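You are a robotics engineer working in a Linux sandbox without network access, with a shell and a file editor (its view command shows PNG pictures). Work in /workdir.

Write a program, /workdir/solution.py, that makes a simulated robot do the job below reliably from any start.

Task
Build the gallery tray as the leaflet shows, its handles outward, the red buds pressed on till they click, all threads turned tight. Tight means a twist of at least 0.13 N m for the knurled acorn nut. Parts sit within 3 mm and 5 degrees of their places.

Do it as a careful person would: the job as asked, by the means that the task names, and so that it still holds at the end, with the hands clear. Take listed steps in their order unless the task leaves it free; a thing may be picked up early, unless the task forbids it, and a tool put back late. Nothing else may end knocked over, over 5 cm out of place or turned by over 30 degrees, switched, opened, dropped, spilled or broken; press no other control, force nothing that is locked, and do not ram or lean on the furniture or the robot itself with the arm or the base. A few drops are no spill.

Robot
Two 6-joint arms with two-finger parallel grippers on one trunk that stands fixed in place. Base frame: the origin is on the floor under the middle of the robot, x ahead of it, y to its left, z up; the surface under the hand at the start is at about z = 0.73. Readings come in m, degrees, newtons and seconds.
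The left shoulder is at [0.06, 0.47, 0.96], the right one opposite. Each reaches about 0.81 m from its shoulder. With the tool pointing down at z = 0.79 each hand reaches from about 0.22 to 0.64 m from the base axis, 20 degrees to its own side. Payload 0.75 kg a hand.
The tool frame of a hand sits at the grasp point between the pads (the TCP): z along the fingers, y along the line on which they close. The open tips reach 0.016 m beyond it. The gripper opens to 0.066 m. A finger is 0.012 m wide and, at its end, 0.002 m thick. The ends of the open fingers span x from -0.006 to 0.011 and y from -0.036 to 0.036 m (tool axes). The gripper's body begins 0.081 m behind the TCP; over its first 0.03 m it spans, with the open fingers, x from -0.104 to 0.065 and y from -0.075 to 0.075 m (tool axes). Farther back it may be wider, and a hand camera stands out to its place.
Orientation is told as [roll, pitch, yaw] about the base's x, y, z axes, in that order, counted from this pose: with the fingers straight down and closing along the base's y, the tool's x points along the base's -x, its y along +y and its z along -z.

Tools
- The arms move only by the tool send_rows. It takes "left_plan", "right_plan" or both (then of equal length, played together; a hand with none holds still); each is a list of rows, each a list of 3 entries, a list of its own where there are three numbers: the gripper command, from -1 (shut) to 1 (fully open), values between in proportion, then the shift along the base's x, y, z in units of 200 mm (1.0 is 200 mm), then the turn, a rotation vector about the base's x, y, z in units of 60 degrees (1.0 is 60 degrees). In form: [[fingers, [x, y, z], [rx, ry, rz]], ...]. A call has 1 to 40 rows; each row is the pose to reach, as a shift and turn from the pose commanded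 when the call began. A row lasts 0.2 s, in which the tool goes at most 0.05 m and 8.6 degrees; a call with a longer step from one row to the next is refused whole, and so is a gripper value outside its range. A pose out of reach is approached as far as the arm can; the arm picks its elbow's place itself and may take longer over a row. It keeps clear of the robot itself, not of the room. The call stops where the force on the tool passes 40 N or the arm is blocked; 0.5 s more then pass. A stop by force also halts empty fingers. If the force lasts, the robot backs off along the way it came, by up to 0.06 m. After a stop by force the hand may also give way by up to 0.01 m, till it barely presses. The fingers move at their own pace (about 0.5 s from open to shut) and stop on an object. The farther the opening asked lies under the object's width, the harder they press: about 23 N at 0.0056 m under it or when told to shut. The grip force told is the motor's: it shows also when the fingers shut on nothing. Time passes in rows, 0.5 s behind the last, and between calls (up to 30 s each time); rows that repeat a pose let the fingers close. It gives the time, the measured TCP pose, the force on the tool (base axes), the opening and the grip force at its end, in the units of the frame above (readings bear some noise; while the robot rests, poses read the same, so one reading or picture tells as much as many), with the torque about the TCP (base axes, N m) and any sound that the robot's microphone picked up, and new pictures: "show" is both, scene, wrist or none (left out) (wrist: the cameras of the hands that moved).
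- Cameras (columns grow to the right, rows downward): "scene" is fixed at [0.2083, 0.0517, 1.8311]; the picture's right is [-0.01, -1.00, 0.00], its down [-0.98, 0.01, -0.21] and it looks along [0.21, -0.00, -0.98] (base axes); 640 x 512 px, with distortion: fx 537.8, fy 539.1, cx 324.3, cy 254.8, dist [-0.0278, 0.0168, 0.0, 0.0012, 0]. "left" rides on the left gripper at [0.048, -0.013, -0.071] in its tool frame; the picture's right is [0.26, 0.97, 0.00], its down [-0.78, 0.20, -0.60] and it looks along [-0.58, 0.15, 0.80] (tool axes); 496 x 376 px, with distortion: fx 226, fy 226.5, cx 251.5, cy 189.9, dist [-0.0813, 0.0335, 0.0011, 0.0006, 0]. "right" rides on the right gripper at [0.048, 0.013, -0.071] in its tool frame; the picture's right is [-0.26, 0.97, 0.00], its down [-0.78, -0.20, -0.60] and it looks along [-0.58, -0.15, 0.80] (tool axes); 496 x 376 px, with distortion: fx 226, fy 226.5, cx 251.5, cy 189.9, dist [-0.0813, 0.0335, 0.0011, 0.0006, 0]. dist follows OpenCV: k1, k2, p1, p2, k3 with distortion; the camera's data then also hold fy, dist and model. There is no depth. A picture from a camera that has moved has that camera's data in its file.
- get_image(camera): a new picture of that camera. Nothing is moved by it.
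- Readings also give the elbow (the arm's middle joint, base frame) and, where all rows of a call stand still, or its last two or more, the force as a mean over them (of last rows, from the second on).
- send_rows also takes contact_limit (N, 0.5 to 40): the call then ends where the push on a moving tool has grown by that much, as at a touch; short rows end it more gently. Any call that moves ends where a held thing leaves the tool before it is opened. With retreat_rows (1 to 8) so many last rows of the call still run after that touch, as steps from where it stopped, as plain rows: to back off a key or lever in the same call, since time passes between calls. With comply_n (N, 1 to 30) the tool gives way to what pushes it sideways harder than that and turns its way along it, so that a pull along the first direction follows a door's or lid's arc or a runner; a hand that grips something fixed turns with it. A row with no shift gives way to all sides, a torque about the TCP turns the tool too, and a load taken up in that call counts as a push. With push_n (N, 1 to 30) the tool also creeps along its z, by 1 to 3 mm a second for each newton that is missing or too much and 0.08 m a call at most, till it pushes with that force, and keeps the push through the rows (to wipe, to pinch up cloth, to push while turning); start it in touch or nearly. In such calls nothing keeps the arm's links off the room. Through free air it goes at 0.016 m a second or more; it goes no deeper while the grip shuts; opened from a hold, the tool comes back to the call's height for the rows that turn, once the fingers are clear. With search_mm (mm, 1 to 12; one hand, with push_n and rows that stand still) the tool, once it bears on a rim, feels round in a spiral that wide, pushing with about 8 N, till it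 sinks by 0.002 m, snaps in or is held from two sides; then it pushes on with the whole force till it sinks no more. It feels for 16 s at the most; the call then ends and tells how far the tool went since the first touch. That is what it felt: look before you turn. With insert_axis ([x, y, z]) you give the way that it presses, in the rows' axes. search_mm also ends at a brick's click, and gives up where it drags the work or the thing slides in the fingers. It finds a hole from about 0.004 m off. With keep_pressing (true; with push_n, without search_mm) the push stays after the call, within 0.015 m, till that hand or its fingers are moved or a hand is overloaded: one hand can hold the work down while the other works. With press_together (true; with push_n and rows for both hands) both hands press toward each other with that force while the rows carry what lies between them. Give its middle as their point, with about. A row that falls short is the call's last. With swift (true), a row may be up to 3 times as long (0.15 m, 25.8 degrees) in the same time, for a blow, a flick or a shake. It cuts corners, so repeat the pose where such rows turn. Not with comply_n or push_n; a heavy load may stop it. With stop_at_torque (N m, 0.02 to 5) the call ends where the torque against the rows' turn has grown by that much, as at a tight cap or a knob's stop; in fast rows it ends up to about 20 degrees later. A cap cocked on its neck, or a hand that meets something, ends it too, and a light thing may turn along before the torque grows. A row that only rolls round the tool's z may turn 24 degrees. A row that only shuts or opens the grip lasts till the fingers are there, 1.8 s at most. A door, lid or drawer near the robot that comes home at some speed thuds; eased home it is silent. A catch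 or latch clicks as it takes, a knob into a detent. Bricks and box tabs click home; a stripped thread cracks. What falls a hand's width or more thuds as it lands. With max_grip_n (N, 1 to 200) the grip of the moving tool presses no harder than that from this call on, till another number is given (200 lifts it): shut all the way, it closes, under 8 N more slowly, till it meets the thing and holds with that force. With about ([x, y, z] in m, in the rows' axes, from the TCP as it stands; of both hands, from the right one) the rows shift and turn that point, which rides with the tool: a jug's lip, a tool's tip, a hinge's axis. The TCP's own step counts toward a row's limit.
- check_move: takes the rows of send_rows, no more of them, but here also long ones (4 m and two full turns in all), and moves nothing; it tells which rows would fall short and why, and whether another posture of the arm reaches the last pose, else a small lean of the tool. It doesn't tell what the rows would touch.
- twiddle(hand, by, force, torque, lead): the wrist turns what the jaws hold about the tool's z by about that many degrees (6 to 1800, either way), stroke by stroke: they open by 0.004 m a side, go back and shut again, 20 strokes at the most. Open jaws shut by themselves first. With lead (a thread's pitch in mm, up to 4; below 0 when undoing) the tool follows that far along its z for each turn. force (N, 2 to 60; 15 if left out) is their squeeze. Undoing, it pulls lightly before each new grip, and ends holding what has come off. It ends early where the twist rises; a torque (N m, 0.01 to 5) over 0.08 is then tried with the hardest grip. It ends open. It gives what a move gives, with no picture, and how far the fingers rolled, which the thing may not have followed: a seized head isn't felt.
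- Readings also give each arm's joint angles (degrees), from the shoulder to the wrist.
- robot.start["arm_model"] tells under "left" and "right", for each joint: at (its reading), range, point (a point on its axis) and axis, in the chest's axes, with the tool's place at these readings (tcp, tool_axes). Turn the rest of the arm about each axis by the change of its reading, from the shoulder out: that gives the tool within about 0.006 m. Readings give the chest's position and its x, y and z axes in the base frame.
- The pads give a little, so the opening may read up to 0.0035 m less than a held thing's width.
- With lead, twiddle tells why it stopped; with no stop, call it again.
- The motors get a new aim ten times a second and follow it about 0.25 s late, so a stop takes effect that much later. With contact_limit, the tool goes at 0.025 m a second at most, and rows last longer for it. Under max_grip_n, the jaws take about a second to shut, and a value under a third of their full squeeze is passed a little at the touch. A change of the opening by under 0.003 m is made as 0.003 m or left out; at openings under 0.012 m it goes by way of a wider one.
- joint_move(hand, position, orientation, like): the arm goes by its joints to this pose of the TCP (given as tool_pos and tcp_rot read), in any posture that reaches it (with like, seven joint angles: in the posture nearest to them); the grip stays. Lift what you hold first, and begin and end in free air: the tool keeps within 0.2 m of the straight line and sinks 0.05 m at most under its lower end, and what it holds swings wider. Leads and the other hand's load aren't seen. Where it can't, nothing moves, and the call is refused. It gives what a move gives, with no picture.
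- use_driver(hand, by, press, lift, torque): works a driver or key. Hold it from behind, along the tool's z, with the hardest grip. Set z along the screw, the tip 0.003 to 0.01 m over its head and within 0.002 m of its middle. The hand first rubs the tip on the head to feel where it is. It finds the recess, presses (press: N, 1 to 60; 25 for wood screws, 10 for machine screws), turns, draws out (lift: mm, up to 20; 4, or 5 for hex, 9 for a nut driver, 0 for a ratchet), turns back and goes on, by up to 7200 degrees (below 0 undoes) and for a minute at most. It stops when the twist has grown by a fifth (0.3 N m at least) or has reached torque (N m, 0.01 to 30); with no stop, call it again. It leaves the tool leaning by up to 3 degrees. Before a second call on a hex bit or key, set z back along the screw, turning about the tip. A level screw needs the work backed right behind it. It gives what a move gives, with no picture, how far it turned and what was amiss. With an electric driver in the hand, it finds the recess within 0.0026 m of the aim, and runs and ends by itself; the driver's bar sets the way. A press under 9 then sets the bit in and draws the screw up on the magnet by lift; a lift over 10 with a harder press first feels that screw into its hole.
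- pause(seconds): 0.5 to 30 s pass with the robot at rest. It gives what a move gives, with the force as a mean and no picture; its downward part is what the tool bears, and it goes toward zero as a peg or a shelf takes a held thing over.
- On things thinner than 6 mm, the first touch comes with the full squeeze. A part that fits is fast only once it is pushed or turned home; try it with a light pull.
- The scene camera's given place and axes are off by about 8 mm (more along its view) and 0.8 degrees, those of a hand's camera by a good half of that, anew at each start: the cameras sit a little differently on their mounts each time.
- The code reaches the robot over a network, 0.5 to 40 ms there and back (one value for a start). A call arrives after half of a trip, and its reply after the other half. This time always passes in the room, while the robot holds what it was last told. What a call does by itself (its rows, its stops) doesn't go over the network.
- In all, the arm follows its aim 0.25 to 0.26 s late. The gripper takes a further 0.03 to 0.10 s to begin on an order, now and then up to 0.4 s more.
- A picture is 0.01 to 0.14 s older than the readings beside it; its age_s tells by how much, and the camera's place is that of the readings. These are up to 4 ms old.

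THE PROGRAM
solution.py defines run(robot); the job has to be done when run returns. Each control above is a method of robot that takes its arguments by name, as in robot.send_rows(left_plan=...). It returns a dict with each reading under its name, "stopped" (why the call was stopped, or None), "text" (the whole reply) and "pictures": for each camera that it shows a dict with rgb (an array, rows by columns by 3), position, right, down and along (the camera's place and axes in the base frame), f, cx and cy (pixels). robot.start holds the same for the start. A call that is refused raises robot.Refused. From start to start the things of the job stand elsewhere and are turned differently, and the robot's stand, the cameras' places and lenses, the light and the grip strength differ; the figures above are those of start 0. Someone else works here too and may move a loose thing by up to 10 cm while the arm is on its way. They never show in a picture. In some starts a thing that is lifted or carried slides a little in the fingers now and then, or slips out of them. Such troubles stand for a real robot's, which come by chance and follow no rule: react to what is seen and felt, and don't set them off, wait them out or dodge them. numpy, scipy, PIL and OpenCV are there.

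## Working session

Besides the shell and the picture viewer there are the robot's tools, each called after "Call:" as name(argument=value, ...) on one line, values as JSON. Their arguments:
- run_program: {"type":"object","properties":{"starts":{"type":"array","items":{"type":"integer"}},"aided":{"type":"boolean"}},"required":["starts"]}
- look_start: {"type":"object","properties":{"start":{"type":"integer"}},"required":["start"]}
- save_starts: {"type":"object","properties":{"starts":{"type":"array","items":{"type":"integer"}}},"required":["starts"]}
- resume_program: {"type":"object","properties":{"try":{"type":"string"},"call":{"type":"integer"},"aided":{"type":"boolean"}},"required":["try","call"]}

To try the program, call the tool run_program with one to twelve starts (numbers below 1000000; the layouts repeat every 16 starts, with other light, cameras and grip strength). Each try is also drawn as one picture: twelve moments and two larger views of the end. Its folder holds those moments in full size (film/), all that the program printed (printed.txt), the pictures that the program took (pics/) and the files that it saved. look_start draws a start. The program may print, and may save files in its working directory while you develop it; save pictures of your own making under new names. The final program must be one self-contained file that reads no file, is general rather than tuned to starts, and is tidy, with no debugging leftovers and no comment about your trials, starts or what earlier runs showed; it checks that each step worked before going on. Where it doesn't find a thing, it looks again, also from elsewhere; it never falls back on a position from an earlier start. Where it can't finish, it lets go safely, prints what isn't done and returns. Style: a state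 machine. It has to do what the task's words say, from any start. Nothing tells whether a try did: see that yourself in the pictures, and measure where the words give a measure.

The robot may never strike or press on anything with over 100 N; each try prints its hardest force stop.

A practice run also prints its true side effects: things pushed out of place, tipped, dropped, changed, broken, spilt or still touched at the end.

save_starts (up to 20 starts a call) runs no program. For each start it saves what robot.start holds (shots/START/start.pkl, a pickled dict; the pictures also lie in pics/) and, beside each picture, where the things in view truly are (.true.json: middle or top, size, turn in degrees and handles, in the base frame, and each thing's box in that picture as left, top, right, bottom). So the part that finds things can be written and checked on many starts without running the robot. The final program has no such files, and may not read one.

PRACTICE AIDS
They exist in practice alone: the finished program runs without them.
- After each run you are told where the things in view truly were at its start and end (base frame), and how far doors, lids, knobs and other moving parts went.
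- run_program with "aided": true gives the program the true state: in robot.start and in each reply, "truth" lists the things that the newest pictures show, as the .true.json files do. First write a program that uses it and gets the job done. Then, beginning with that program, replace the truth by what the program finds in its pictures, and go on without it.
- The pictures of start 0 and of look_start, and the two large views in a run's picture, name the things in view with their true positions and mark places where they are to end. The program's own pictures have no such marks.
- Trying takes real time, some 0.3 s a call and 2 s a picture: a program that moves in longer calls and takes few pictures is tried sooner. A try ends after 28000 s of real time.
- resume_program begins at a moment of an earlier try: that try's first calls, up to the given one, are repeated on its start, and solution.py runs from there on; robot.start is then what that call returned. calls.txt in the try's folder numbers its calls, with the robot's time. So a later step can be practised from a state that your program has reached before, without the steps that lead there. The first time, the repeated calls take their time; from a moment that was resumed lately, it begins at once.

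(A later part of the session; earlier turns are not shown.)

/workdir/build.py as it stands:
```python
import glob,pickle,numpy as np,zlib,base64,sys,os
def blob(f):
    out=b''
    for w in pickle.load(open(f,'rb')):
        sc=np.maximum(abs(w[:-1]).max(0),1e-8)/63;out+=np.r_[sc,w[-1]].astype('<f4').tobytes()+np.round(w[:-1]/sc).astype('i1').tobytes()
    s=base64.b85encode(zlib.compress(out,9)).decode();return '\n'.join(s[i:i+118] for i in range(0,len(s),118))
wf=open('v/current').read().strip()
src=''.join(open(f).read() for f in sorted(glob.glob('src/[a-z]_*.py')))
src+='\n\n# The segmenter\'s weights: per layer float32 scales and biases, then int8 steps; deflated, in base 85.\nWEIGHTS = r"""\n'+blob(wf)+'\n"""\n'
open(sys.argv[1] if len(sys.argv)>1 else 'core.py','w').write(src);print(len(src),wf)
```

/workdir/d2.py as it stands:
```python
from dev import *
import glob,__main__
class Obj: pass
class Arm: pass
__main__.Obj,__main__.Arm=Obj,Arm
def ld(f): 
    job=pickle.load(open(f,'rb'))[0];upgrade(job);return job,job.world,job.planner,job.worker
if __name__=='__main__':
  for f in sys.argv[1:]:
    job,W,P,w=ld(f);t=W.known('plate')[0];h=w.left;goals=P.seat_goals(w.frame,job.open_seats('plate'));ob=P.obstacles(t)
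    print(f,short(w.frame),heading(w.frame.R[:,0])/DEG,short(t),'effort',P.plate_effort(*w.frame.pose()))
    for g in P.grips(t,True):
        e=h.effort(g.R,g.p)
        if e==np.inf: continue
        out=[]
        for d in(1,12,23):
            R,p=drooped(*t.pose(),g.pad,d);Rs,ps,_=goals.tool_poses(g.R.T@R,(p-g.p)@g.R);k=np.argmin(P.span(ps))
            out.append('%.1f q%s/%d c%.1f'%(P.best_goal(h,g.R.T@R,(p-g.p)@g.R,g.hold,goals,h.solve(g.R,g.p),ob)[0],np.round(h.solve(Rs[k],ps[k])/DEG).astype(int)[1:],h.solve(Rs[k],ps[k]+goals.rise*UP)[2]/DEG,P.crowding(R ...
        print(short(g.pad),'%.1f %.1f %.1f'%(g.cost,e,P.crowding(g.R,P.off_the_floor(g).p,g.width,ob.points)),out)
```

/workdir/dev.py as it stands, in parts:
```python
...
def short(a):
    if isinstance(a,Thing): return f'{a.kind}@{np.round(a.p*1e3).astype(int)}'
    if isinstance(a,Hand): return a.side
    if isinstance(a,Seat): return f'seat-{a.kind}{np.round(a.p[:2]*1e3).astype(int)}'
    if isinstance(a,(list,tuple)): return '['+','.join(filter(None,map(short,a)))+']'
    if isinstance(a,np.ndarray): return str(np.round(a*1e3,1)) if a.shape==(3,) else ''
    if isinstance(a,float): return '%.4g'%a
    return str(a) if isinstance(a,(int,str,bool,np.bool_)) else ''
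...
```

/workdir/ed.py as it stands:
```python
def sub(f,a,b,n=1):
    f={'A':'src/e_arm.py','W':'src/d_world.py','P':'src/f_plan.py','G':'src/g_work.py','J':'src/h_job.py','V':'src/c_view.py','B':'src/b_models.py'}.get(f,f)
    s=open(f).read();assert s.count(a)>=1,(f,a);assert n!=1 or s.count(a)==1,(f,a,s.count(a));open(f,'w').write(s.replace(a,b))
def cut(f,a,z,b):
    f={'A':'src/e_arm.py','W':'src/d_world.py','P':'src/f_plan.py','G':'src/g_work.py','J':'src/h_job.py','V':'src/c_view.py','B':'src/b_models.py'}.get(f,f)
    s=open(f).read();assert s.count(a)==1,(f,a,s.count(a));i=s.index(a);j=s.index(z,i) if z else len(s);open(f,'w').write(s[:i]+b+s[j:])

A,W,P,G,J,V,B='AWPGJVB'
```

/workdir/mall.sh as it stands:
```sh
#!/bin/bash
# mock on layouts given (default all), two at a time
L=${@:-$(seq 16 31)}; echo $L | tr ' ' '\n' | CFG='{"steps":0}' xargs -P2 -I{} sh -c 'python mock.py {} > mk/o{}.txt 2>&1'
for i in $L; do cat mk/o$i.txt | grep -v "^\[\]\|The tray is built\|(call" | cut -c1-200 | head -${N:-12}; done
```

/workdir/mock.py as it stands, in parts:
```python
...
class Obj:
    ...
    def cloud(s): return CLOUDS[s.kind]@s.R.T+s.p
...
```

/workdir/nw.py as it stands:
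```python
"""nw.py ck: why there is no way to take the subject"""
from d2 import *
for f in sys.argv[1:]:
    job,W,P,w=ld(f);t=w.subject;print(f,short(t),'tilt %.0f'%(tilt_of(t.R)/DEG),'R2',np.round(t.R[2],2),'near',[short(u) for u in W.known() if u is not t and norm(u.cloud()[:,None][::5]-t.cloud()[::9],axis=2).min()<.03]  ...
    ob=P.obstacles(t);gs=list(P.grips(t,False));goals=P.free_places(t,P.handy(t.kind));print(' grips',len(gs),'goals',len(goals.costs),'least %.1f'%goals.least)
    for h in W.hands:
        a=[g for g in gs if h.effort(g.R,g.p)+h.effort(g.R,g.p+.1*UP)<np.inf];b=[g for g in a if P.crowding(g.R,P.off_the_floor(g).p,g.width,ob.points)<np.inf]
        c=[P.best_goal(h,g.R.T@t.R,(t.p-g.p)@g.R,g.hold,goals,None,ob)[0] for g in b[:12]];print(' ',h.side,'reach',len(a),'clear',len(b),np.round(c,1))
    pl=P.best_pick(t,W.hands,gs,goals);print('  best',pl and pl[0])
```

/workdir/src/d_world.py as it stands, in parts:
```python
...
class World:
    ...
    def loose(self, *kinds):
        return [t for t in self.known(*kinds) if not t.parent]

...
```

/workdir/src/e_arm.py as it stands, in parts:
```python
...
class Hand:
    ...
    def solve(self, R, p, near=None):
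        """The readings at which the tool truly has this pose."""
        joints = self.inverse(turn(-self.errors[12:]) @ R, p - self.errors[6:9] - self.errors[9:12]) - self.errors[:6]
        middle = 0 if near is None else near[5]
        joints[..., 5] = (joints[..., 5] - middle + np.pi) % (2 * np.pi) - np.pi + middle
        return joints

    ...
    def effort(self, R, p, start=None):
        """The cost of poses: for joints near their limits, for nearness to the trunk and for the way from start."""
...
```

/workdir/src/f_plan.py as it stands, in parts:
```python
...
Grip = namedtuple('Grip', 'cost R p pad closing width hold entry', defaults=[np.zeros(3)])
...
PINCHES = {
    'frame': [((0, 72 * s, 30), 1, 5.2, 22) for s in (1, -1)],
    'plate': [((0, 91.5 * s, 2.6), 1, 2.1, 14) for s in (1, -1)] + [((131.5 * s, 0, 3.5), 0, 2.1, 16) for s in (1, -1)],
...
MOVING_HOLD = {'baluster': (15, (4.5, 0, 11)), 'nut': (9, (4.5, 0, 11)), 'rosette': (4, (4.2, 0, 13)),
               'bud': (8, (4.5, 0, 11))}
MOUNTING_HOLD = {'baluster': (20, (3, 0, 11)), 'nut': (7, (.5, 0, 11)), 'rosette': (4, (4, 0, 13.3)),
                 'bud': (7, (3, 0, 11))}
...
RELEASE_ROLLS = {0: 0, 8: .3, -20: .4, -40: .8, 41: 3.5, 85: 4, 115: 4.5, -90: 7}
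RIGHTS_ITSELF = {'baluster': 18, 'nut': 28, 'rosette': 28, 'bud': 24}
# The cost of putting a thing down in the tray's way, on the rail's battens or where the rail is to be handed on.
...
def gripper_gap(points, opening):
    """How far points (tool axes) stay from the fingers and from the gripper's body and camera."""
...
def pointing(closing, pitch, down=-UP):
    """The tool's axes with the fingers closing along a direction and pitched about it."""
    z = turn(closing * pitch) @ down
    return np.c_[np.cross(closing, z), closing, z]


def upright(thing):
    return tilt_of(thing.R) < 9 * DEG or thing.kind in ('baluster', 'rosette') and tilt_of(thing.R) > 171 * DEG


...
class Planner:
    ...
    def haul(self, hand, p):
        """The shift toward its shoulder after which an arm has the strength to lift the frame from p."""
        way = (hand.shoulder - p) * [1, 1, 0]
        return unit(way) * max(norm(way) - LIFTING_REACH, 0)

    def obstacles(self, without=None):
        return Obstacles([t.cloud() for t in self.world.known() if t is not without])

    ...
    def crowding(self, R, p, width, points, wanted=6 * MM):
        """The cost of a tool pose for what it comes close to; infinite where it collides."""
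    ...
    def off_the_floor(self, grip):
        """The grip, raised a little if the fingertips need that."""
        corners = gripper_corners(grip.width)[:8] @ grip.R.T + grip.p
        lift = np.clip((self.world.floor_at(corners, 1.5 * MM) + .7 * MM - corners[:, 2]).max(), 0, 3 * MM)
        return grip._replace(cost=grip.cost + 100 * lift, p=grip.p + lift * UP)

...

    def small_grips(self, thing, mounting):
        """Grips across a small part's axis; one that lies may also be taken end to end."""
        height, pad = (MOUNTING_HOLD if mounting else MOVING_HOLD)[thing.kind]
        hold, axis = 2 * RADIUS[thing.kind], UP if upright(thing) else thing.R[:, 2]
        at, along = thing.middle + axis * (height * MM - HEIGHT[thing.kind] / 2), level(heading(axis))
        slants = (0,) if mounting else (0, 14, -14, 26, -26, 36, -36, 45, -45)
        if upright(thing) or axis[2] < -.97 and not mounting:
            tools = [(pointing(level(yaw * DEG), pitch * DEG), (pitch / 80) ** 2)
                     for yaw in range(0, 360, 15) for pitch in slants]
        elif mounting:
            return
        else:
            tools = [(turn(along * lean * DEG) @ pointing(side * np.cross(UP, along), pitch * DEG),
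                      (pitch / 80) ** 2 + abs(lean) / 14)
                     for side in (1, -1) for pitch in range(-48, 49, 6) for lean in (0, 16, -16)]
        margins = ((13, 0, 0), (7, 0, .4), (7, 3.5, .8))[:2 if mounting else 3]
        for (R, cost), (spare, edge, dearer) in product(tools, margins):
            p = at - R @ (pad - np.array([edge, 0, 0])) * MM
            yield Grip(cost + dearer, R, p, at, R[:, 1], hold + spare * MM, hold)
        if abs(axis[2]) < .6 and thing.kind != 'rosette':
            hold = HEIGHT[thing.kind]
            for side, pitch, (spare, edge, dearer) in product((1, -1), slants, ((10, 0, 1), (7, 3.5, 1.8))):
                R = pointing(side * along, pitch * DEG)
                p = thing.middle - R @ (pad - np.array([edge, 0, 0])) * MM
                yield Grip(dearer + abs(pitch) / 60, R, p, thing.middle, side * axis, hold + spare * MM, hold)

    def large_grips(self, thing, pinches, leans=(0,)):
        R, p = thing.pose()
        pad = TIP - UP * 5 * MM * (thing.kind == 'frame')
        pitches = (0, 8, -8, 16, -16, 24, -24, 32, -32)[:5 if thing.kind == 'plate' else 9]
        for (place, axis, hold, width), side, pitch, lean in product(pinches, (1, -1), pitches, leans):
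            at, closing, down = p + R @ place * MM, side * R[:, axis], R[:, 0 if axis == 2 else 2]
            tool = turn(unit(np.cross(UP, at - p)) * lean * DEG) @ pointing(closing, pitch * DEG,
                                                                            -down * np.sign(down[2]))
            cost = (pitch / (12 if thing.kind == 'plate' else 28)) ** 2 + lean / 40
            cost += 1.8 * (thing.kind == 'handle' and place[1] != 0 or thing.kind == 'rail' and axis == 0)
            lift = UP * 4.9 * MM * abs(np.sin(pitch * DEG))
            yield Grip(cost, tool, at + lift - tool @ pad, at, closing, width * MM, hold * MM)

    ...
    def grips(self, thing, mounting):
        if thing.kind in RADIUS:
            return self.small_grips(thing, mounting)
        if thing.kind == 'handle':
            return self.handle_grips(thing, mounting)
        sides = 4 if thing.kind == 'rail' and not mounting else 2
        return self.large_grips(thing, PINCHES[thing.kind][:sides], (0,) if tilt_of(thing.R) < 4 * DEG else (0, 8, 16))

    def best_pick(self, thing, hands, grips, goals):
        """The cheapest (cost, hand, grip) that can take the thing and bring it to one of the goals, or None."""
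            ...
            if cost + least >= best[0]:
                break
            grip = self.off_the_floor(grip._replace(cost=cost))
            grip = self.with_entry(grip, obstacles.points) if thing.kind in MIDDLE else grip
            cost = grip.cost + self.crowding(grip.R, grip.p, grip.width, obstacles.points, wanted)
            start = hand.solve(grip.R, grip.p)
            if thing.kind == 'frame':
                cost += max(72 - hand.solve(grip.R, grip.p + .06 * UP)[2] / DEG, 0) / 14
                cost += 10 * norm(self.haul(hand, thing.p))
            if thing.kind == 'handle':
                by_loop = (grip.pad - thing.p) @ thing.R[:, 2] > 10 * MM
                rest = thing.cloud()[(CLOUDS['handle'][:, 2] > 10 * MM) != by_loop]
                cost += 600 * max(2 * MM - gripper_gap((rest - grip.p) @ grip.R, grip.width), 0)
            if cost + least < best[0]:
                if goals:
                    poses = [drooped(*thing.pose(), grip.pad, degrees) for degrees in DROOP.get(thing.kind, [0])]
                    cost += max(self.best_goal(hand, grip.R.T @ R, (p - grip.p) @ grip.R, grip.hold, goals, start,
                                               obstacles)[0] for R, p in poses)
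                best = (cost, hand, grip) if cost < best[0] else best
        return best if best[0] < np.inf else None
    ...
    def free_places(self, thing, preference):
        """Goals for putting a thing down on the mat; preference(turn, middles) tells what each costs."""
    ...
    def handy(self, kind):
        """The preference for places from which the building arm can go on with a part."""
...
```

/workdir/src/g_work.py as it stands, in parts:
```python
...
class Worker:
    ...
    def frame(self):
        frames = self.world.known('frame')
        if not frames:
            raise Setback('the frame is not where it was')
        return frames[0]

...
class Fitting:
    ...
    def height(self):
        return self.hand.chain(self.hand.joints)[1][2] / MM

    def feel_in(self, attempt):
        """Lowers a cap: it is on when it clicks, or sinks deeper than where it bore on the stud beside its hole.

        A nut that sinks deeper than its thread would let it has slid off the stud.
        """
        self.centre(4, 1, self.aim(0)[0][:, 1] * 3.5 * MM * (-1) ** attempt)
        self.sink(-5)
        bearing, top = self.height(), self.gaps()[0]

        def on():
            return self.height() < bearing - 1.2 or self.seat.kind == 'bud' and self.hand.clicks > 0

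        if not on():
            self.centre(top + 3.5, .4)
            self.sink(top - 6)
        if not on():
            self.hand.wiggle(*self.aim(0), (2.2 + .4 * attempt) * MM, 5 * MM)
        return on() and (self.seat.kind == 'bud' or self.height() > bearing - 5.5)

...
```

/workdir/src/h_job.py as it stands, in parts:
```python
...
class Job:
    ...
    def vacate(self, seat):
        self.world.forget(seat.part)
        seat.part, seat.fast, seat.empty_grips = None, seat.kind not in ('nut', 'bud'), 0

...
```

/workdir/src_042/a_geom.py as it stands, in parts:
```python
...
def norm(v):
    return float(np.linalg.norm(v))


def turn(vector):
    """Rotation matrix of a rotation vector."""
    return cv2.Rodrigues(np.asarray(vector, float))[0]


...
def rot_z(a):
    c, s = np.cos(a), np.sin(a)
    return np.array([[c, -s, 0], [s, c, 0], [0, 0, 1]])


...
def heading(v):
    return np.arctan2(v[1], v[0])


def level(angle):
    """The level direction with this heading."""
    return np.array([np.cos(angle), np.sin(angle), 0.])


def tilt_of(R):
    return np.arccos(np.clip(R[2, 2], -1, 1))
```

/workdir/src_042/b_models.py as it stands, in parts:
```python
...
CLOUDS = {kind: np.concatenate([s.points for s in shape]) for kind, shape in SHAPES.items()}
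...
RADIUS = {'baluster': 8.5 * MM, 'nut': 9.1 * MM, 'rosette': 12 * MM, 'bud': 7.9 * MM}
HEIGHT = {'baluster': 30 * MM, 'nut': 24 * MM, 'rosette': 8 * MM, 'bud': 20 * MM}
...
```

```bash
cd /workdir; ls mk/30/ck | head -5; cat > t13.py <<'E'
from d2 import *
for f in sys.argv[1:]:
    job,W,P,w=ld(f);t=w.frame;gs=list(P.grips(t,False));ob=P.obstacles(t);print(f,short(t),heading(t.R[:,0])/DEG,tilt_of(t.R)/DEG)
    for h in W.hands:
      for g in gs:
        e=h.effort(g.R,g.p)
        if e==np.inf: continue
        g=P.off_the_floor(g);own=CLOUDS['frame'];c=t.cloud()
        far=(own[:,2]>.024)&(norm(c-g.pad,axis=1)>.06) if 0 else (own[:,2]>.024)&(np.linalg.norm((c-g.pad)[:,:2],axis=1)>.02)
        band=own[:,2]<.0225
        s=g.R.T@t.R[:,2];phi=np.arctan2(s[0],-s[2])/DEG
        print(' ',h.side,short(g.pad),'phi %.0f cost %.2f eff %.2f elbow %.0f haul %.0f studs %.1f band %.1f crowd %.1f'%(phi,g.cost,e,h.solve(g.R,g.p+.06*UP)[2]/DEG,1e3*norm(P.haul(h,t.p)),1e3*gripper_gap((c[far]-g.p)@g.R,g.width),1e3*gripper_gap((c[band]-g.p)@g.R,g.hold),P.crowding(g.R,g.p,g.width,ob.points)))
E
python t13.py mk/30/ck/0040.pkl; grep -n "hits" -B12 -A3 mock.py | sed -n 1,60p | cut -c1-220
```

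```text
0000.pkl
0028.pkl
0040.pkl
0050.pkl
0074.pkl
mk/30/ck/0040.pkl frame@[614 125 735] 88.19113416299449 4.071961639526028
  left [544.4 127.4 770.2] phi 0 cost 0.20 eff 0.27 elbow 40 haul 38 studs 37.2 band 2.6 crowd 0.0
  left [544.4 127.4 770.2] phi 0 cost 0.40 eff 0.05 elbow 55 haul 38 studs 37.2 band 2.0 crowd 0.0
  left [544.4 127.4 770.2] phi 8 cost 0.08 eff 0.40 elbow 32 haul 38 studs 25.5 band 3.3 crowd 0.0
  left [544.4 127.4 770.2] phi 8 cost 0.28 eff 0.12 elbow 50 haul 38 studs 29.5 band 3.0 crowd 0.0
  left [544.4 127.4 770.2] phi 8 cost 0.48 eff 0.00 elbow 62 haul 38 studs 34.3 band 2.5 crowd 0.0
  left [544.4 127.4 770.2] phi -8 cost 0.48 eff 0.22 elbow 45 haul 38 studs 31.2 band 2.5 crowd 0.0
  left [544.4 127.4 770.2] phi 16 cost 0.33 eff 0.25 elbow 44 haul 38 studs 12.0 band 3.3 crowd 0.0
  left [544.4 127.4 770.2] phi 16 cost 0.53 eff 0.02 elbow 58 haul 38 studs 15.9 band 3.1 crowd 0.0
  left [544.4 127.4 770.2] phi 16 cost 0.73 eff 0.00 elbow 68 haul 38 studs 20.6 band 2.7 crowd 0.0
  left [544.4 127.4 770.2] phi -16 cost 0.73 eff 0.48 elbow 30 haul 38 studs 23.1 band 2.7 crowd 0.0
  left [544.4 127.4 770.2] phi 24 cost 0.73 eff 0.15 elbow 52 haul 38 studs -0.2 band 3.1 crowd 0.0
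  left [544.4 127.4 770.2] phi 24 cost 0.93 eff 0.00 elbow 64 haul 38 studs 3.6 band 3.0 crowd 0.0
  left [544.4 127.4 770.2] phi 24 cost 1.13 eff 0.00 elbow 73 haul 38 studs 8.1 band 2.6 crowd 0.0
  left [544.4 127.4 770.2] phi 32 cost 1.31 eff 0.11 elbow 59 haul 38 studs -10.7 band 3.2 crowd 0.0
  left [544.4 127.4 770.2] phi 32 cost 1.51 eff 0.00 elbow 68 haul 38 studs -7.2 band 2.9 crowd 0.0
  left [544.4 127.4 770.2] phi 32 cost 1.71 eff 0.00 elbow 77 haul 38 studs -3.0 band 2.5 crowd 0.0
  left [544.4 127.4 770.2] phi -0 cost 0.20 eff 0.33 elbow 36 haul 38 studs 37.2 band 2.6 crowd 0.0
  left [544.4 127.4 770.2] phi -0 cost 0.40 eff 0.09 elbow 52 haul 38 studs 37.2 band 2.0 crowd 0.0
  left [544.4 127.4 770.2] phi 8 cost 0.48 eff 0.28 elbow 41 haul 38 studs 34.4 band 2.5 crowd 0.0
  left [544.4 127.4 770.2] phi -8 cost 0.08 eff 0.47 elbow 28 haul 38 studs 29.9 band 3.3 crowd 0.0
  left [544.4 127.4 770.2] phi -8 cost 0.28 eff 0.15 elbow 48 haul 38 studs 30.5 band 3.0 crowd 0.0
  left [544.4 127.4 770.2] phi -8 cost 0.48 eff 0.00 elbow 60 haul 38 studs 31.2 band 2.5 crowd 0.0
  left [544.4 127.4 770.2] phi -16 cost 0.33 eff 0.28 elbow 41 haul 38 studs 20.6 band 3.3 crowd 0.0
  left [544.4 127.4 770.2] phi -16 cost 0.53 eff 0.04 elbow 56 haul 38 studs 21.8 band 3.1 crowd 0.0
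  left [544.4 127.4 770.2] phi -16 cost 0.73 eff 0.00 elbow 67 haul 38 studs 23.1 band 2.7 crowd 0.0
  left [544.4 127.4 770.2] phi -24 cost 0.73 eff 0.17 elbow 50 haul 38 studs 9.7 band 3.1 crowd 0.0
  left [544.4 127.4 770.2] phi -24 cost 0.93 eff 0.00 elbow 62 haul 38 studs 11.4 band 3.0 crowd 0.0
  left [544.4 127.4 770.2] phi -24 cost 1.13 eff 0.00 elbow 72 haul 38 studs 13.4 band 2.6 crowd 0.0
  left [544.4 127.4 770.2] phi -32 cost 1.31 eff 0.12 elbow 57 haul 38 studs -2.7 band 3.0 crowd 0.0
  left [544.4 127.4 770.2] phi -32 cost 1.51 eff 0.00 elbow 67 haul 38 studs -0.5 band 2.7 crowd 0.0
  left [544.4 127.4 770.2] phi -32 cost 1.71 eff 0.00 elbow 76 haul 38 studs 2.1 band 2.3 crowd 0.0
118-                R1,p1=s.true(a);S=rot_z(turn_of(R1@old[0].T)[2])
119-                for x in(o,s.get('frame')): x.R,x.p=S@x.R,(p1+S@(x.p-old[1]))*[1,1,0]+x.p[2]*UP
120-            elif o and not o.pinned:
121-                s.carry(a);up=s.block(a)
122-                if up>0: R1,p1=a.chain(a.q)[:2];q6=a.q[5];a.q=a.inverse(R1,p1+up*UP);a.q[5]=q6;s.carry(a)
123-            R1,p1=s.true(a);C=gripper_corners(a.op)@R1.T+p1
124-            if (C[:,2]-s.floor(C)).min()<-.002: s.say(('floor',dev.PX.n),'hand in floor',(C[:,2]-s.floor(C)).min())
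125-            b=s.A['left' if a.side=='right' else 'right'];R2,p2=s.true(b)
126-            if norm(p1-R1[:,2]*.1-p2+R2[:,2]*.1)<.2: s.say(('arms',dev.PX.n),'hands close',norm(p1-R1[:,2]*.1-p2+R2[:,2]*.1))
127-            for x in s.T[1:]:
128-                if x is o or norm(x.p-p1)>.35: continue
129-                c=x.cloud()[CLOUDS[x.kind][:,2]>.003*(x.kind=='plate')-1e-6];g=gripper_gap((c-p1)@R1,a.op)
130:                if g<-.001 and not(o and o.on is not None and x.kind=='frame' and g>(-.015 if o.kind=='plate' else -.003)): s.say(('hit',id(x),dev.PX.n),a.side,'hits',x.kind,round(g*1e3,1))
131-                if x.kind=='bud' and x.on is not None and not x.snap and g<-.004: x.snap=True;s.heard='heard: snap'
132-                if o and o.on is None and x.kind!='frame' and norm(x.p-o.p)<.3 and cKDTree(c).query(o.cloud(),distance_upper_bound=.0008)[0].min()<1: s.say(('hit2',id(x),dev.PX.n),o.kind,'touches',x.kind)
133-        s.t+=.5;return s.reply(stop)
```

```bash
cd /workdir; sed -n 268,283p src/f_plan.py; cat > e5.py <<'E'
from ed import *
sub(P,"'frame': [((0, 72 * s, 30), 1, 5.2, 22)","'frame': [((0, 72 * s, 32), 1, 5.2, 22)")
sub(P,"""                cost += 10 * norm(self.haul(hand, thing.p))
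""","""                cost += 10 * norm(self.haul(hand, thing.p))
                corners = thing.cloud()[abs(CLOUDS['frame'][:, 0]) > .1]
                cost += 200 * max(6 * MM - gripper_gap((corners - grip.p) @ grip.R, grip.width), 0)
""")
sub(G,"self.height() > bearing - 5.5","self.height() > bearing - 5.3")
E
python e5.py; python build.py; time N=30 ./mall.sh 26 30 | grep -v "bud\|floor"; for i in 26 30; do grep -A14 "grasp \[frame" mk/$i/trace.txt | grep " go l" | sed 's/  */ /g' | cut -c1-140; done
```

```text
            pinches = PINCHES['handle upside down' if up < -.8 else 'handle on edge']
        return [*self.large_grips(handle, pinches), *(() if mounting else self.loop_grips(handle))]

    def grips(self, thing, mounting):
        if thing.kind in RADIUS:
            return self.small_grips(thing, mounting)
        if thing.kind == 'handle':
            return self.handle_grips(thing, mounting)
        sides = 4 if thing.kind == 'rail' and not mounting else 2
        return self.large_grips(thing, PINCHES[thing.kind][:sides], (0,) if tilt_of(thing.R) < 4 * DEG else (0, 8, 16))

    def best_pick(self, thing, hands, grips, goals):
        """The cheapest (cost, hand, grip) that can take the thing and bring it to one of the goals, or None."""
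        obstacles, grips = self.obstacles(thing), list(grips)
        if not grips:
            return None
454380 v/w9.pkl
# 26
  MOCK 80 left hits frame -3.9
  MOCK 81 left hits frame -2.3
state done calls 905 sim 1325s real 97s cpu 93s setbacks 0
# 30
  MOCK 43 left hits frame -1.8
  MOCK 44 left hits frame -1.4
  MOCK 45 left hits frame -2.0
Setback in step "make_room": the fingers did not close on the frame.
  MOCK 70 left hits frame -1.4
  MOCK 107 left hits frame -10.9
  MOCK 108 left hits frame -8.2
  MOCK 823 left hits frame -1.8
state done calls 874 sim 1264s real 96s cpu 93s setbacks 1
 66 104.8 go l 3 [593.6 87.4 839.5] miss [-0.3 -0. -0.8] [0.1 0.1 0. ] op22.0 Fz0 q [38 59 39 -7 61 31]
 68 107.0 go l 1 [593.6 87.4 786.2] miss [-0.4 -0.2 -0.5] [ 0.1 0. -0. ] op22.0 Fz0 q [38 63 41 -8 55 33]
 72 114.8 go l 2 [541.3 135.5 812.8] miss [ 0.1 -0.1 1. ] [-0.1 -0. -0.1] T op5.0 Fz0 q [35 41 78 -1 37 29]
 73 116.3 go l 1 [541.3 135.5 830.8] miss [ 0.6 -0. 1.4] [-0. -0.2 -0. ] op5.0 Fz0 q [35 40 77 -1 39 29]
 75 118.5 go l 1 [542. 135.2 859.4] miss [0.1 0.2 0.1] [ 0.1 -0. -0.1] op5.0 Fz0 q [35 37 76 0 43 29]
 76 125.8 go l 2 [419.9 63.7 825.5] miss [-0.5 0.3 -1.4] [0.2 0.1 0. ] op5.0 Fz0 q [ 55 60 41 -18 93 152]
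 78 127.8 go l 1 [419.9 63.7 789.5] miss [-0. 0.4 -0.9] [ 0.2 0. -0. ] op5.0 Fz0 q [ 55 63 42 -18 89 154]
 41 66.1 go l 3 [542.5 133.2 842.9] miss [-0.3 0.1 -0.8] [0.1 0.1 0. ] op22.0 Fz0 q [ 35 46 62 0 58 116]
 43 68.3 go l 1 [542.5 133.2 788.2] miss [-0.2 0.2 -0.5] [-0. 0.1 0.1] op22.0 Fz0 q [ 35 50 64 0 52 115]
 48 72.6 go l 1 [542.5 133.2 788.2] miss [0.1 0. 0.9] [-0. -0. 0.1] T op22.0 Fz0 q [ 35 50 64 0 52 116]
 52 82.4 go l 2 [542. 124.9 844.1] miss [-0.3 0.1 -0.8] [-0. 0.1 0. ] op22.0 Fz0 q [ 36 47 60 0 60 -64]
 54 87.4 go l 3 [567.9 120.1 849.5] miss [-0.2 0.1 -0.6] [0. 0.1 0. ] op66.0 Fz0 q [ 40 49 58 -20 56 -138]
 56 92.6 go l 3 [539.3 128.2 844. ] miss [ 0.2 0.4 -0.3] [-0. 0. 0.] op22.0 Fz0 q [ 29 48 59 24 64 -79]
 58 94.8 go l 1 [539.2 128.2 790.9] miss [ 0. 0.3 -0.3] [ 0. 0. -0.] op22.0 Fz0 q [ 29 53 61 25 58 -82]
 62 101.2 go l 2 [507.9 146.7 817.8] miss [0.4 0.3 1.1] [-0.1 -0.1 0. ] T op5.0 Fz0 q [ 29 40 81 26 46 -86]
 63 102.7 go l 1 [507.9 146.7 835.8] miss [0.5 0. 1.4] [-0.1 -0.1 0. ] op5.0 Fz0 q [ 29 38 80 25 48 -85]
real	1m37.379s
user	3m6.447s
sys	0m0.962s
```

```bash
cd /workdir; ./tt 042_start74 118 150 150 | head -50; python nw.py runs/042_start72/ck/s0399.pkl runs/042_start77/ck/s0943.pkl
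```

```text
 118 205.2 go l 2 [448.7 37.5 869.6] miss [-1.2 -1.3 1.7] [-0.3 0.1 -0.2] op2.7 Fz-4
 118 205.2 post_watcher []
 120 209.2 look l 120 fram:0.50/101X rose:0.03/18X plat*:0.84/95 | frame[-0.3 -0.9 0. ]t0/0 plate[-0.6 -6.6 -7. ]t0/2
 121 209.2 look r 121 fing*:0.45/53X fram:0.88/169 plat:0.93/364 | frame[-0.3 -0.9 0. ]t0/0 plate[-1.7 -0.8 0.6]t1/2
 122 211.0 go l 1 [449.2 33.7 855.5] miss [0.4 0.9 0.4] [-0. -0. 0.] op2.7 Fz-2
 123 211.0 look l 123 fram:0.51/97 plat*:0.96/87 | frame[-0.5 -0.9 0. ]t0/0 plate[-2.1 -0.9 0.6]t1/1
 124 211.0 look r 124 fing*:0.38/53X fram:0.89/157 plat:0.95/365 | frame[-0.5 -0.9 0. ]t0/0 plate[-1.9 -0.3 -0.1]t0/1
 125 212.5 go l 1 [449.9 34.4 848.8] miss [1.2 -0.3 0.8] [-0.4 -0.1 0. ] op2.7 Fz-1
 126 212.5 look l 126 fram:0.66/92 plat*:0.90/89 | frame[-0.6 -1. 0. ]t0/0 plate[-1.8 -0.9 0.2]t1/0
 127 212.5 look r 127 fing*:0.28/53X fram:0.86/135 plat:0.94/365 | frame[-0.6 -1. 0. ]t0/0 plate[-1.9 -0.7 0.2]t0/0
 128 214.0 go l 1 [449.9 34.5 843.9] miss [0.2 -1. 1.8] [-0.2 -0.1 -0.1] op2.7 Fz-1
 129 214.0 look l 129 fing*:0.49/35X fram:0.60/89 plat*:0.82/87 | frame[-0.7 -1. 0. ]t0/0 plate[-1.8 -1. 0.2]t1/0
 130 214.0 look r 130 fing*:0.25/53X fram:0.87/122 plat:0.92/365 | frame[-0.7 -1. 0. ]t0/0 plate[-1.8 -0.8 -0.2]t0/0
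 130 214.0 slip_on [0]
 131 215.3 go l 1 [449.9 34.7 841.8] miss [-0.6 0.3 -0.8] [0.2 0.1 -0.2] op2.7 Fz-3
 132 216.2 line_up 0.3 [0.1 0.2 -0. ] h2.9
 133 218.0 sink 827.8 miss 0.6 off [-1.3 1. -8.2] op2.7 Fz-2
 134 218.0 look l 134 plat*:0.94/81 | plate[-2.4 -0.5 0.9]t1/1
 135 218.0 look r 135 fing*:0.00/53X fram:0.74/113 plat:0.92/319 | frame[-0.7 -0.9 0. ]t0/0 plate[-2.4 -0.3 0.3]t1/1
 135 218.0 slip_on -> True
 135 218.0 engage -> True
 135 218.0 push_home []
 136 219.6 go l 1 [450. 34.8 817.9] miss [0.1 -0.3 1.3] [0.1 0.2 0.1] T op2.7 Fz-1
 137 220.9 go l 1 [450. 34.8 806.9] miss [0.3 -0.2 -0.9] [-0.2 -0.1 0.1] T op2.7 Fz-2
 138 222.5 go l 1 [450. 34.8 795.8] miss [-0.3 0.7 -2.8] [0.2 0.2 -0. ] T op2.7 Fz-2
 139 223.8 go l 1 [450. 34.8 784.8] miss [0.1 -0.4 2. ] [-0.1 -0. 0.1] T op2.6 Fz1
 140 225.4 !! stopped in row 4 (left hand): the force on the tool passed its limit at 40 N (the readings are from after the stop)
 140 225.4 SETBACK stopped in row 4 (left hand): the force on the tool passed its limit at 40 N (the readings are from after the stop); the command
 141 226.3 fingers [0.0097] -> 9.4
 143 229.0 joint_move left None [0.4484, 0.0264, 0.8595] [0.3, -3.9, -79.3]
 143 229.0 go l 1 [447.1 33. 851.7] miss [2.6 -3.9 8. ] [-0.8 -0.6 0.4] op9.3 Fz-0
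 144 229.7 fingers [0.066] -> 65.9
 145 230.7 ===== plate
 145 230.7 attach [plate@[539 45 763],seat-plate[0 0]]
 145 230.7 ===== draw
 145 230.7 drag [plate@[540 48 762],[514.7 342.2 740. ]]
 145 230.7 grasp [plate@[540 48 762],[left]]
 147 239.0 go l 2 [532.8 179.4 806.8] miss [-0. 0.9 0.8] [0.1 0. 0.2] op16.3 Fz2
 148 239.0 look l 148 plat:0.86/125 fram:0.76/37 | frame[-0.6 0. 0. ]t0/0
 149 240.1 go l 1 [536.9 176.2 806.8] miss [-0.8 -0. -0.2] [-0. -0.1 0.1] op16.3 Fz0
 150 241.4 go l 1 [536.9 176.2 786.8] miss [-1. 0.8 -1.4] [0. 0.2 -0.2] op16.3 Fz2
runs/042_start72/ck/s0399.pkl handle@[363 409 747] tilt 164 R2 [ 0.3 -0.  -1. ] near []
 grips 72 goals 6365 least 4.5
  left reach 69 clear 0 []
  right reach 0 clear 0 []
  best None
runs/042_start77/ck/s0943.pkl bud@[312 -14 728] tilt 12 R2 [-0.2  0.1  1. ] near [('bud@[322 -17 746]', 0)]
 grips 306 goals 2064 least 0.0
  left reach 85 clear 0 []
  right reach 153 clear 0 []
  best None
```

```bash
cd /workdir; cat > t13.py <<'E'
from d2 import *
job,W,P,w=ld('runs/042_start68/ck/0812.pkl')
print([short(t)+' t%.0f'%(tilt_of(t.R)/DEG) for t in W.loose('nut')], short(w.frame))
for s in job.seats:
    if s.kind=='nut' and s.part and not s.fast: job.vacate(s)
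for t in W.loose('nut'):
    print((t.middle-w.frame.p)@w.frame.R*1e3,t.R[:,2]@w.frame.R)
    pl=P.best_pick(t,W.hands,P.grips(t,False),P.free_places(t,P.handy('nut')));print(pl and (pl[0],pl[1].side,pl[2].entry,pl[2].R[:,2]))
E
python t13.py; cat mc.py | cut -c1-200
```

```text
['nut@[463 465 777] t127'] frame@[511 382 740]
[77.1 56.5 29.6] [-0.5  0.6 -0.6]
None
from d2 import *
job,W,P,w=ld(sys.argv[1]);kind=sys.argv[2];where=sys.argv[3];rng=np.random.default_rng(1);F=w.frame;out=[]
for i in range(int(sys.argv[4])):
    R=rot_z(rng.random()*6.3)@rot_y(rng.choice(RESTING_ROLLS[1:] if kind=='handle' else (0,90,90,RESTING_TILTS[kind][-1]) if kind!='rosette' else (0,))*DEG)
    for _ in range(999):
        q=(rng.random(2)*2-1)*{'in':[.13,.09],'rim':[.13,.09],'out':[.17,.13],'free':[.4,.25]}[where];m=F.p+F.R@np.r_[q,0];gap=([.1326,.0925]-abs(q)).min()
        if where=='rim' and gap>.02 or where=='out' and not -.02<gap<.003 or where=='free' and (gap>-.09 or W.inside_mat(m)<.05): continue
        m[2]=F.p[2]+.0242 if where in('in','rim') else W.floor_at(m*[1,1,0]+.745*UP)
        p=m-(R@MIDDLE[kind])*[1,1,0]-UP*(CLOUDS[kind]@R[2]).min();c=CLOUDS[kind]@R.T+p;ob=P.obstacles().points
        from scipy.spatial import cKDTree
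        if where in('in','rim') and (abs((c-F.p)@F.R)[:,:2]>[.1305,.0904]).any(): continue
        ob=ob[ob[:,2]>m[2]+.002]
        if cKDTree(ob).query(c)[0].min()>.002: break
    t=W.add(kind,R,p,doubt(1,1,1,1));t0=time.time();g=P.free_places(t,P.handy(kind));pl=P.best_pick(t,W.hands,P.grips(t,False),g);s=''
    if pl and kind=='handle':
        _,h,gr=pl;k=P.best_goal(h,gr.R.T@R,(p-gr.p)@gr.R,gr.hold,g,None,P.obstacles(t));s=' hold %.0f to %.0f tool %.0f'%(gr.hold*1e3,np.arctan2(-g.Rs[k[3]][2,0],g.Rs[k[3]][2,2])/DEG,180-tilt_of(k[1])
    out.append('%s t%.0f %s%s'%(np.round(q*1e3).astype(int),np.arctan2(-R[2,0],R[2,2])/DEG,'%.1f'%pl[0] if pl else 'NONE',s)+(' %.0fs'%(time.time()-t0) if time.time()-t0>3 else ''));W.forget(t)
print(kind,where,' | '.join(out))
```

```bash
cd /workdir; sed -i 's/^print(kind,where.*/print(kind,where,len(out),"none",sum("NONE" in o for o in out)," | ".join(o for o in out if "NONE" in o or o.endswith("s")))/' mc.py; (python mc.py runs/042_start68/ck/0745.pkl nut rim 40 & python mc.py runs/042_start68/ck/0745.pkl nut in 60; wait; python mc.py runs/042_start68/ck/0745.pkl bud rim 40 & python mc.py runs/042_start68/ck/0745.pkl nut out 40; wait)
cat > e5.py <<'E'
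from ed import *
cut(P,"    def small_grips(self, thing, mounting):","    def large_grips",'''    def small_grips(self, thing, mounting):
        """Grips across a small part's axis. One that lies may also be taken end to end or, at need, askew, so that
        the fingers turn it as they shut."""
        height, pad = (MOUNTING_HOLD if mounting else MOVING_HOLD)[thing.kind]
        across, length = 2 * RADIUS[thing.kind], HEIGHT[thing.kind]
        axis = UP if upright(thing) else thing.R[:, 2]
        at, along = thing.middle + axis * (height * MM - length / 2), level(heading(axis))
        slants = (0,) if mounting else (0, 14, -14, 26, -26, 36, -36, 45, -45)

        def grip(cost, R, at, hold, spare, edge, skew=0):
            tool, width = rot_z(skew * DEG) @ R, hold + spare * MM
            if skew:
                width = np.ptp(thing.cloud() @ tool[:, 1]) + spare * MM
            p = at - tool @ (pad - np.array([edge, 0, 0])) * MM
            return Grip(cost + bool(skew) * (2 + abs(skew) / 30), tool, p, at, R[:, 1], width, hold)

        if upright(thing) or axis[2] < -.97 and not mounting:
            tools = [(pointing(level(yaw * DEG), pitch * DEG), (pitch / 80) ** 2, 0)
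                     for yaw in range(0, 360, 15) for pitch in slants]
        elif mounting:
            return
        else:
            tools = [(turn(along * lean * DEG) @ pointing(side * np.cross(UP, along), pitch * DEG),
                      (pitch / 80) ** 2 + abs(lean) / 14, skew) for side in (1, -1) for pitch in range(-48, 49, 6)
                     for lean, skew in product((0, 16, -16), SKEWS) if not skew or pitch % 12 == 0]
        margins = ((13, 0, 0), (7, 0, .4), (7, 3.5, .8))[:2 if mounting else 3]
        for (R, cost, skew), (spare, edge, dearer) in product(tools, margins):
            if not skew or edge:
                yield grip(cost + dearer, R, at, across, spare, edge, skew)
        if abs(axis[2]) < .6 and thing.kind != 'rosette' or abs(axis[2]) < .7 and thing.kind == 'nut':
            for side, pitch, skew in product((1, -1), slants, SKEWS):
                for spare, edge, dearer in ((10, 0, 1), (7, 3.5, 1.8))[bool(skew):]:
                    R = pointing(side * along, pitch * DEG)
                    end_to_end = grip(dearer + abs(pitch) / 60, R, thing.middle, length, spare, edge, skew)
                    yield end_to_end._replace(closing=side * axis)

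''')
sub(P,"RIGHTS_ITSELF =","SKEWS = (0, 22, -22, 44, -44)\nRIGHTS_ITSELF =")
E
python e5.py; python build.py; python t13.py; (python mc.py runs/042_start68/ck/0745.pkl nut rim 40 & python mc.py runs/042_start68/ck/0745.pkl nut in 60; wait; python mc.py runs/042_start68/ck/0745.pkl bud rim 40 & python mc.py runs/042_start68/ck/0745.pkl nut out 40; wait); grep -n "RESTING_TILTS =\|^HEIGHT\|^RADIUS" src/*.py
```

```text
nut rim 40 none 18 [-65 -76] t122 NONE | [116  27] t90 NONE | [-115   25] t-0 6.2 4s | [-112  -76] t-0 NONE | [-87  75] t122 NONE | [106  73] t-0 5.0 3s | [ 65 -75] t90 NONE | [-45  80] t122 NONE | [-105   73] t90 NONE | [-112  -77] t90 NONE | [95 75] t-0 3.9 3s | [94 76] t90 NONE | [113 -10] t122 NONE | [-114  -23] t90 NONE | [100  78] t-0 6.0 3s | [ 70 -75] t122 NONE | [62 80] t90 NONE | [ 92 -77] t122 NONE | [49 73] t122 NONE | [120 -64] t90 NONE | [-115    2] t90 NONE | [18 74] t90 NONE
nut in 60 none 10 [32 50] t122 NONE | [37 63] t122 NONE | [-62  61] t122 NONE | [48 52] t90 NONE | [94 68] t122 NONE | [-95   1] t90 NONE | [-53  62] t90 NONE | [-76  73] t-0 3.1 3s | [91 19] t122 NONE | [-85 -55] t-0 NONE | [-99 -25] t122 NONE
nut out 40 none 13 [134 -20] t90 NONE | [ -83 -111] t90 NONE | [-133  -77] t122 NONE | [   0 -110] t122 NONE | [118 -98] t90 NONE | [-142  -74] t90 NONE | [-149 -106] t-0 NONE | [-139   34] t-0 1.6 4s | [141  44] t-0 5.2 4s | [-98 -94] t90 NONE | [-143  -59] t90 NONE | [-25 -98] t90 NONE | [-139  -75] t-0 NONE | [-47  99] t90 NONE | [ -48 -107] t122 NONE
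bud rim 40 none 12 [-93  81] t180 6.0 3s | [-114   25] t180 8.9 4s | [-21 -75] t90 NONE | [116 -27] t90 NONE | [-115  -21] t90 NONE | [-26  80] t-0 4.5 3s | [-113  -81] t-0 NONE | [-115   25] t90 NONE | [-37  80] t-0 3.8 3s | [ 96 -81] t-0 NONE | [106  73] t180 7.8 3s | [ 65 -75] t90 NONE | [-45  80] t180 6.3 3s | [-105   73] t-0 4.5 4s | [95 75] t90 NONE | [110  78] t-0 5.4 3s | [-120  -72] t90 NONE | [39 80] t180 8.5 3s | [-80  74] t180 7.2 4s | [113  81] t180 6.4 3s | [-56  82] t-0 3.8 3s | [-114  -23] t180 NONE 4s | [-116   22] t90 NONE | [41 75] t90 NONE | [-69  73] t180 3.9 3s
454970 v/w9.pkl
['nut@[463 465 777] t127'] frame@[511 382 740]
[77.1 56.5 29.6] [-0.5  0.6 -0.6]
(np.float64(13.922925942796567), 'left', array([ 0., -0.,  0.]), array([-0.3,  0.2, -0.9]))
nut in 60 none 3 [-77 -43] t90 7.5 4s | [32 50] t122 12.2 3s | [37 63] t122 11.2 3s | [-62  61] t122 15.7 4s | [48 52] t90 8.1 3s | [94 68] t122 10.9 4s | [-91  -3] t122 8.2 5s | [ 86 -79] t90 7.6 3s | [-67 -44] t122 6.9 4s | [76 47] t122 9.3 4s | [-95   1] t90 7.4 5s | [-53  62] t90 10.8 4s | [-27  79] t90 9.5 3s | [-76  73] t-0 3.1 4s | [91 19] t122 NONE 4s | [-85 -55] t-0 NONE | [45 62] t-0 5.0 3s | [-99 -25] t122 NONE
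nut rim 40 none 8 [29 75] t122 10.5 3s | [-65 -76] t122 NONE 3s | [75 75] t90 10.2 4s | [38 80] t90 10.1 3s | [116  27] t90 13.4 5s | [-115   25] t-0 6.2 4s | [-112  -76] t-0 NONE | [-58  74] t122 6.5 4s | [-56  80] t90 10.2 4s | [-87  75] t122 13.1 4s | [106  73] t-0 5.0 4s | [-45  80] t122 12.2 4s | [-105   73] t90 11.8 3s | [-112  -77] t90 NONE | [95 75] t-0 3.9 4s | [94 76] t90 12.1 4s | [113 -10] t122 NONE 4s | [ 66 -76] t122 7.8 4s | [-114  -23] t90 NONE 4s | [45 79] t-0 6.9 3s | [41 75] t90 5.8 3s | [-69  73] t90 8.2 4s | [100  78] t-0 6.0 4s | [ 70 -75] t122 11.0 3s | [62 80] t90 12.6 3s | [ 92 -77] t122 NONE 3s | [49 73] t122 NONE 3s | [-89  73] t90 8.2 4s | [120 -64] t90 14.7 3s | [-115    2] t90 NONE 5s | [18 74] t90 9.8 4s
nut out 40 none 10 [-149   37] t122 4.8 3s | [134 -20] t90 13.8 5s | [-133  -77] t122 NONE | [   0 -110] t122 NONE | [118 -98] t90 NONE | [-142  -74] t90 NONE | [-149 -106] t-0 NONE | [145  32] t90 8.8 4s | [-139   34] t-0 1.6 4s | [141  44] t-0 5.2 4s | [-98 -94] t90 NONE | [-143  -59] t90 NONE 3s | [-25 -98] t90 NONE | [-139  -75] t-0 NONE | [21 96] t90 8.8 3s | [-135  -28] t90 9.0 4s | [-26 109] t122 8.7 4s | [103 101] t90 8.4 4s | [-47  99] t90 9.4 3s | [ -48 -107] t122 NONE
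bud rim 40 none 6 [-93  81] t180 6.0 4s | [-114   25] t180 8.9 4s | [121 -63] t-0 7.9 3s | [ 86 -79] t90 11.4 3s | [75 75] t-0 4.8 3s | [116 -27] t90 14.4 4s | [-115  -21] t90 NONE 4s | [-26  80] t-0 4.5 3s | [-113  -81] t-0 NONE | [-115   25] t90 NONE 5s | [81 76] t90 8.9 3s | [-37  80] t-0 3.8 4s | [ 96 -81] t-0 NONE | [106  73] t180 7.8 4s | [ 65 -75] t90 11.8 3s | [-45  80] t180 6.3 3s | [-105   73] t-0 4.5 4s | [-84 -77] t90 8.8 3s | [95 75] t90 11.0 4s | [110  78] t-0 5.4 3s | [-120  -72] t90 NONE | [87 78] t90 7.3 3s | [39 80] t180 8.5 4s | [ 66 -76] t90 9.7 3s | [-80  74] t180 7.2 4s | [113  81] t180 6.4 3s | [67 76] t90 8.2 3s | [-56  82] t-0 3.8 3s | [-118   81] t90 5.0 3s | [-74  78] t90 8.5 4s | [-114  -23] t180 NONE 4s | [-116   22] t90 13.9 4s | [41 75] t90 10.8 4s | [-69  73] t180 3.9 3s
src/b_models.py:142:RADIUS = {'baluster': 8.5 * MM, 'nut': 9.1 * MM, 'rosette': 12 * MM, 'bud': 7.9 * MM}
src/b_models.py:143:HEIGHT = {'baluster': 30 * MM, 'nut': 24 * MM, 'rosette': 8 * MM, 'bud': 20 * MM}
src/b_models.py:144:RESTING_TILTS = {'baluster': (90,), 'nut': (90, 122), 'rosette': (22, 43, 90), 'bud': (90, 125, 180)}
```

```bash
cd /workdir; sed -i 's/if abs(axis\[2\]) < .6 and thing.kind != .rosette. or abs(axis\[2\]) < .7 and thing.kind == .nut.:/if abs(axis[2]) < .65 and thing.kind != '"'rosette'"':/' src/f_plan.py; head -c 900 runs/042_start69/calls.txt; ls runs/042_start69/pics | head -8; ls runs/042_start69/pics | wc -l; cat build.py; awk 'length>120{print FILENAME":"FNR": "$0}' src/*.py; df -h /workdir | tail -1
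```

```text
1 1.3 s joint_move
2 2.8 s joint_move
3 4.5 s send_rows
4 6.8 s send_rows
5 6.8 s get_image
6 8.7 s send_rows
7 8.7 s get_image
8 10.9 s send_rows
9 10.9 s get_image
10 14.6 s send_rows
11 14.6 s get_image
12 17.8 s send_rows
13 17.8 s get_image
14 21.0 s send_rows
15 21.0 s get_image
16 24.1 s send_rows
17 27.3 s send_rows
18 27.3 s get_image
19 29.1 s send_rows
20 29.1 s get_image
21 31.4 s send_rows
22 31.4 s get_image
23 35.0 s send_rows
24 35.0 s get_image
25 38.3 s send_rows
26 38.3 s get_image
27 41.6 s send_rows
28 41.6 s get_image
29 56.6 s send_rows
30 56.6 s get_image
31 58.8 s send_rows
32 60.1 s send_rows
33 61.0 s send_rows
34 61.9 s send_rows
35 62.9 s send_rows
36 64.0 s send_rows
37 64.9 s send_rows
38 65.8 s send_rows
39 71.7 s send_rows
40 71.7 s get_image
41 73.7 s send_rows
42 75.0 s send_rows
43 76.0 s send_rows
44 77.5 s send_rows
45 77.5 s get_image
46 82.2 s send000_left.json
000_left.png
000_right.json
000_right.png
000_scene.json
000_scene.png
006_right.json
006_right.png
122
import glob,pickle,numpy as np,zlib,base64,sys,os
def blob(f):
    out=b''
    for w in pickle.load(open(f,'rb')):
        sc=np.maximum(abs(w[:-1]).max(0),1e-8)/63;out+=np.r_[sc,w[-1]].astype('<f4').tobytes()+np.round(w[:-1]/sc).astype('i1').tobytes()
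    s=base64.b85encode(zlib.compress(out,9)).decode();return '\n'.join(s[i:i+118] for i in range(0,len(s),118))
wf=open('v/current').read().strip()
src=''.join(open(f).read() for f in sorted(glob.glob('src/[a-z]_*.py')))
src+='\n\n# The segmenter\'s weights: per layer float32 scales and biases, then int8 steps; deflated, in base 85.\nWEIGHTS = r"""\n'+blob(wf)+'\n"""\n'
open(sys.argv[1] if len(sys.argv)>1 else 'core.py','w').write(src);print(len(src),wf)
src/b_models.py:99:             for z, far, near, pad, back in ((-25, -15.7, 17, 4.1, 19.9), (16.2, -.72, 9.1, 0, 2.05), (16.2, 4, 4, 1, 1))]
src/d_world.py:462:             matches = [self.match(kind, views, layers, MAT_TOP + .025 * k, 3 * MM, yaws) for k in range(4 if old else 1)]
src/e_arm.py:241:         """The joint readings, row by row, from start to a pose; pace is in m a row. A heavy part doesn't tip on the way."""
src/f_plan.py:18: # Small parts: the height on their axis (mm) that meets this point of the pads (tool axes, mm), to move or to mount them.
src/g_work.py:107:                 self.search(lambda: bool(self.world.loose(kind)), self.world.last_seen.get(kind, self.world.mat.p), sight)
src/g_work.py:328:             plans = [self.planner.best_pick(t, self.world.hands, self.planner.grips(t, False), goals(t)) for t in choice]
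/dev/vda        252G   15G   67G  18% /
```

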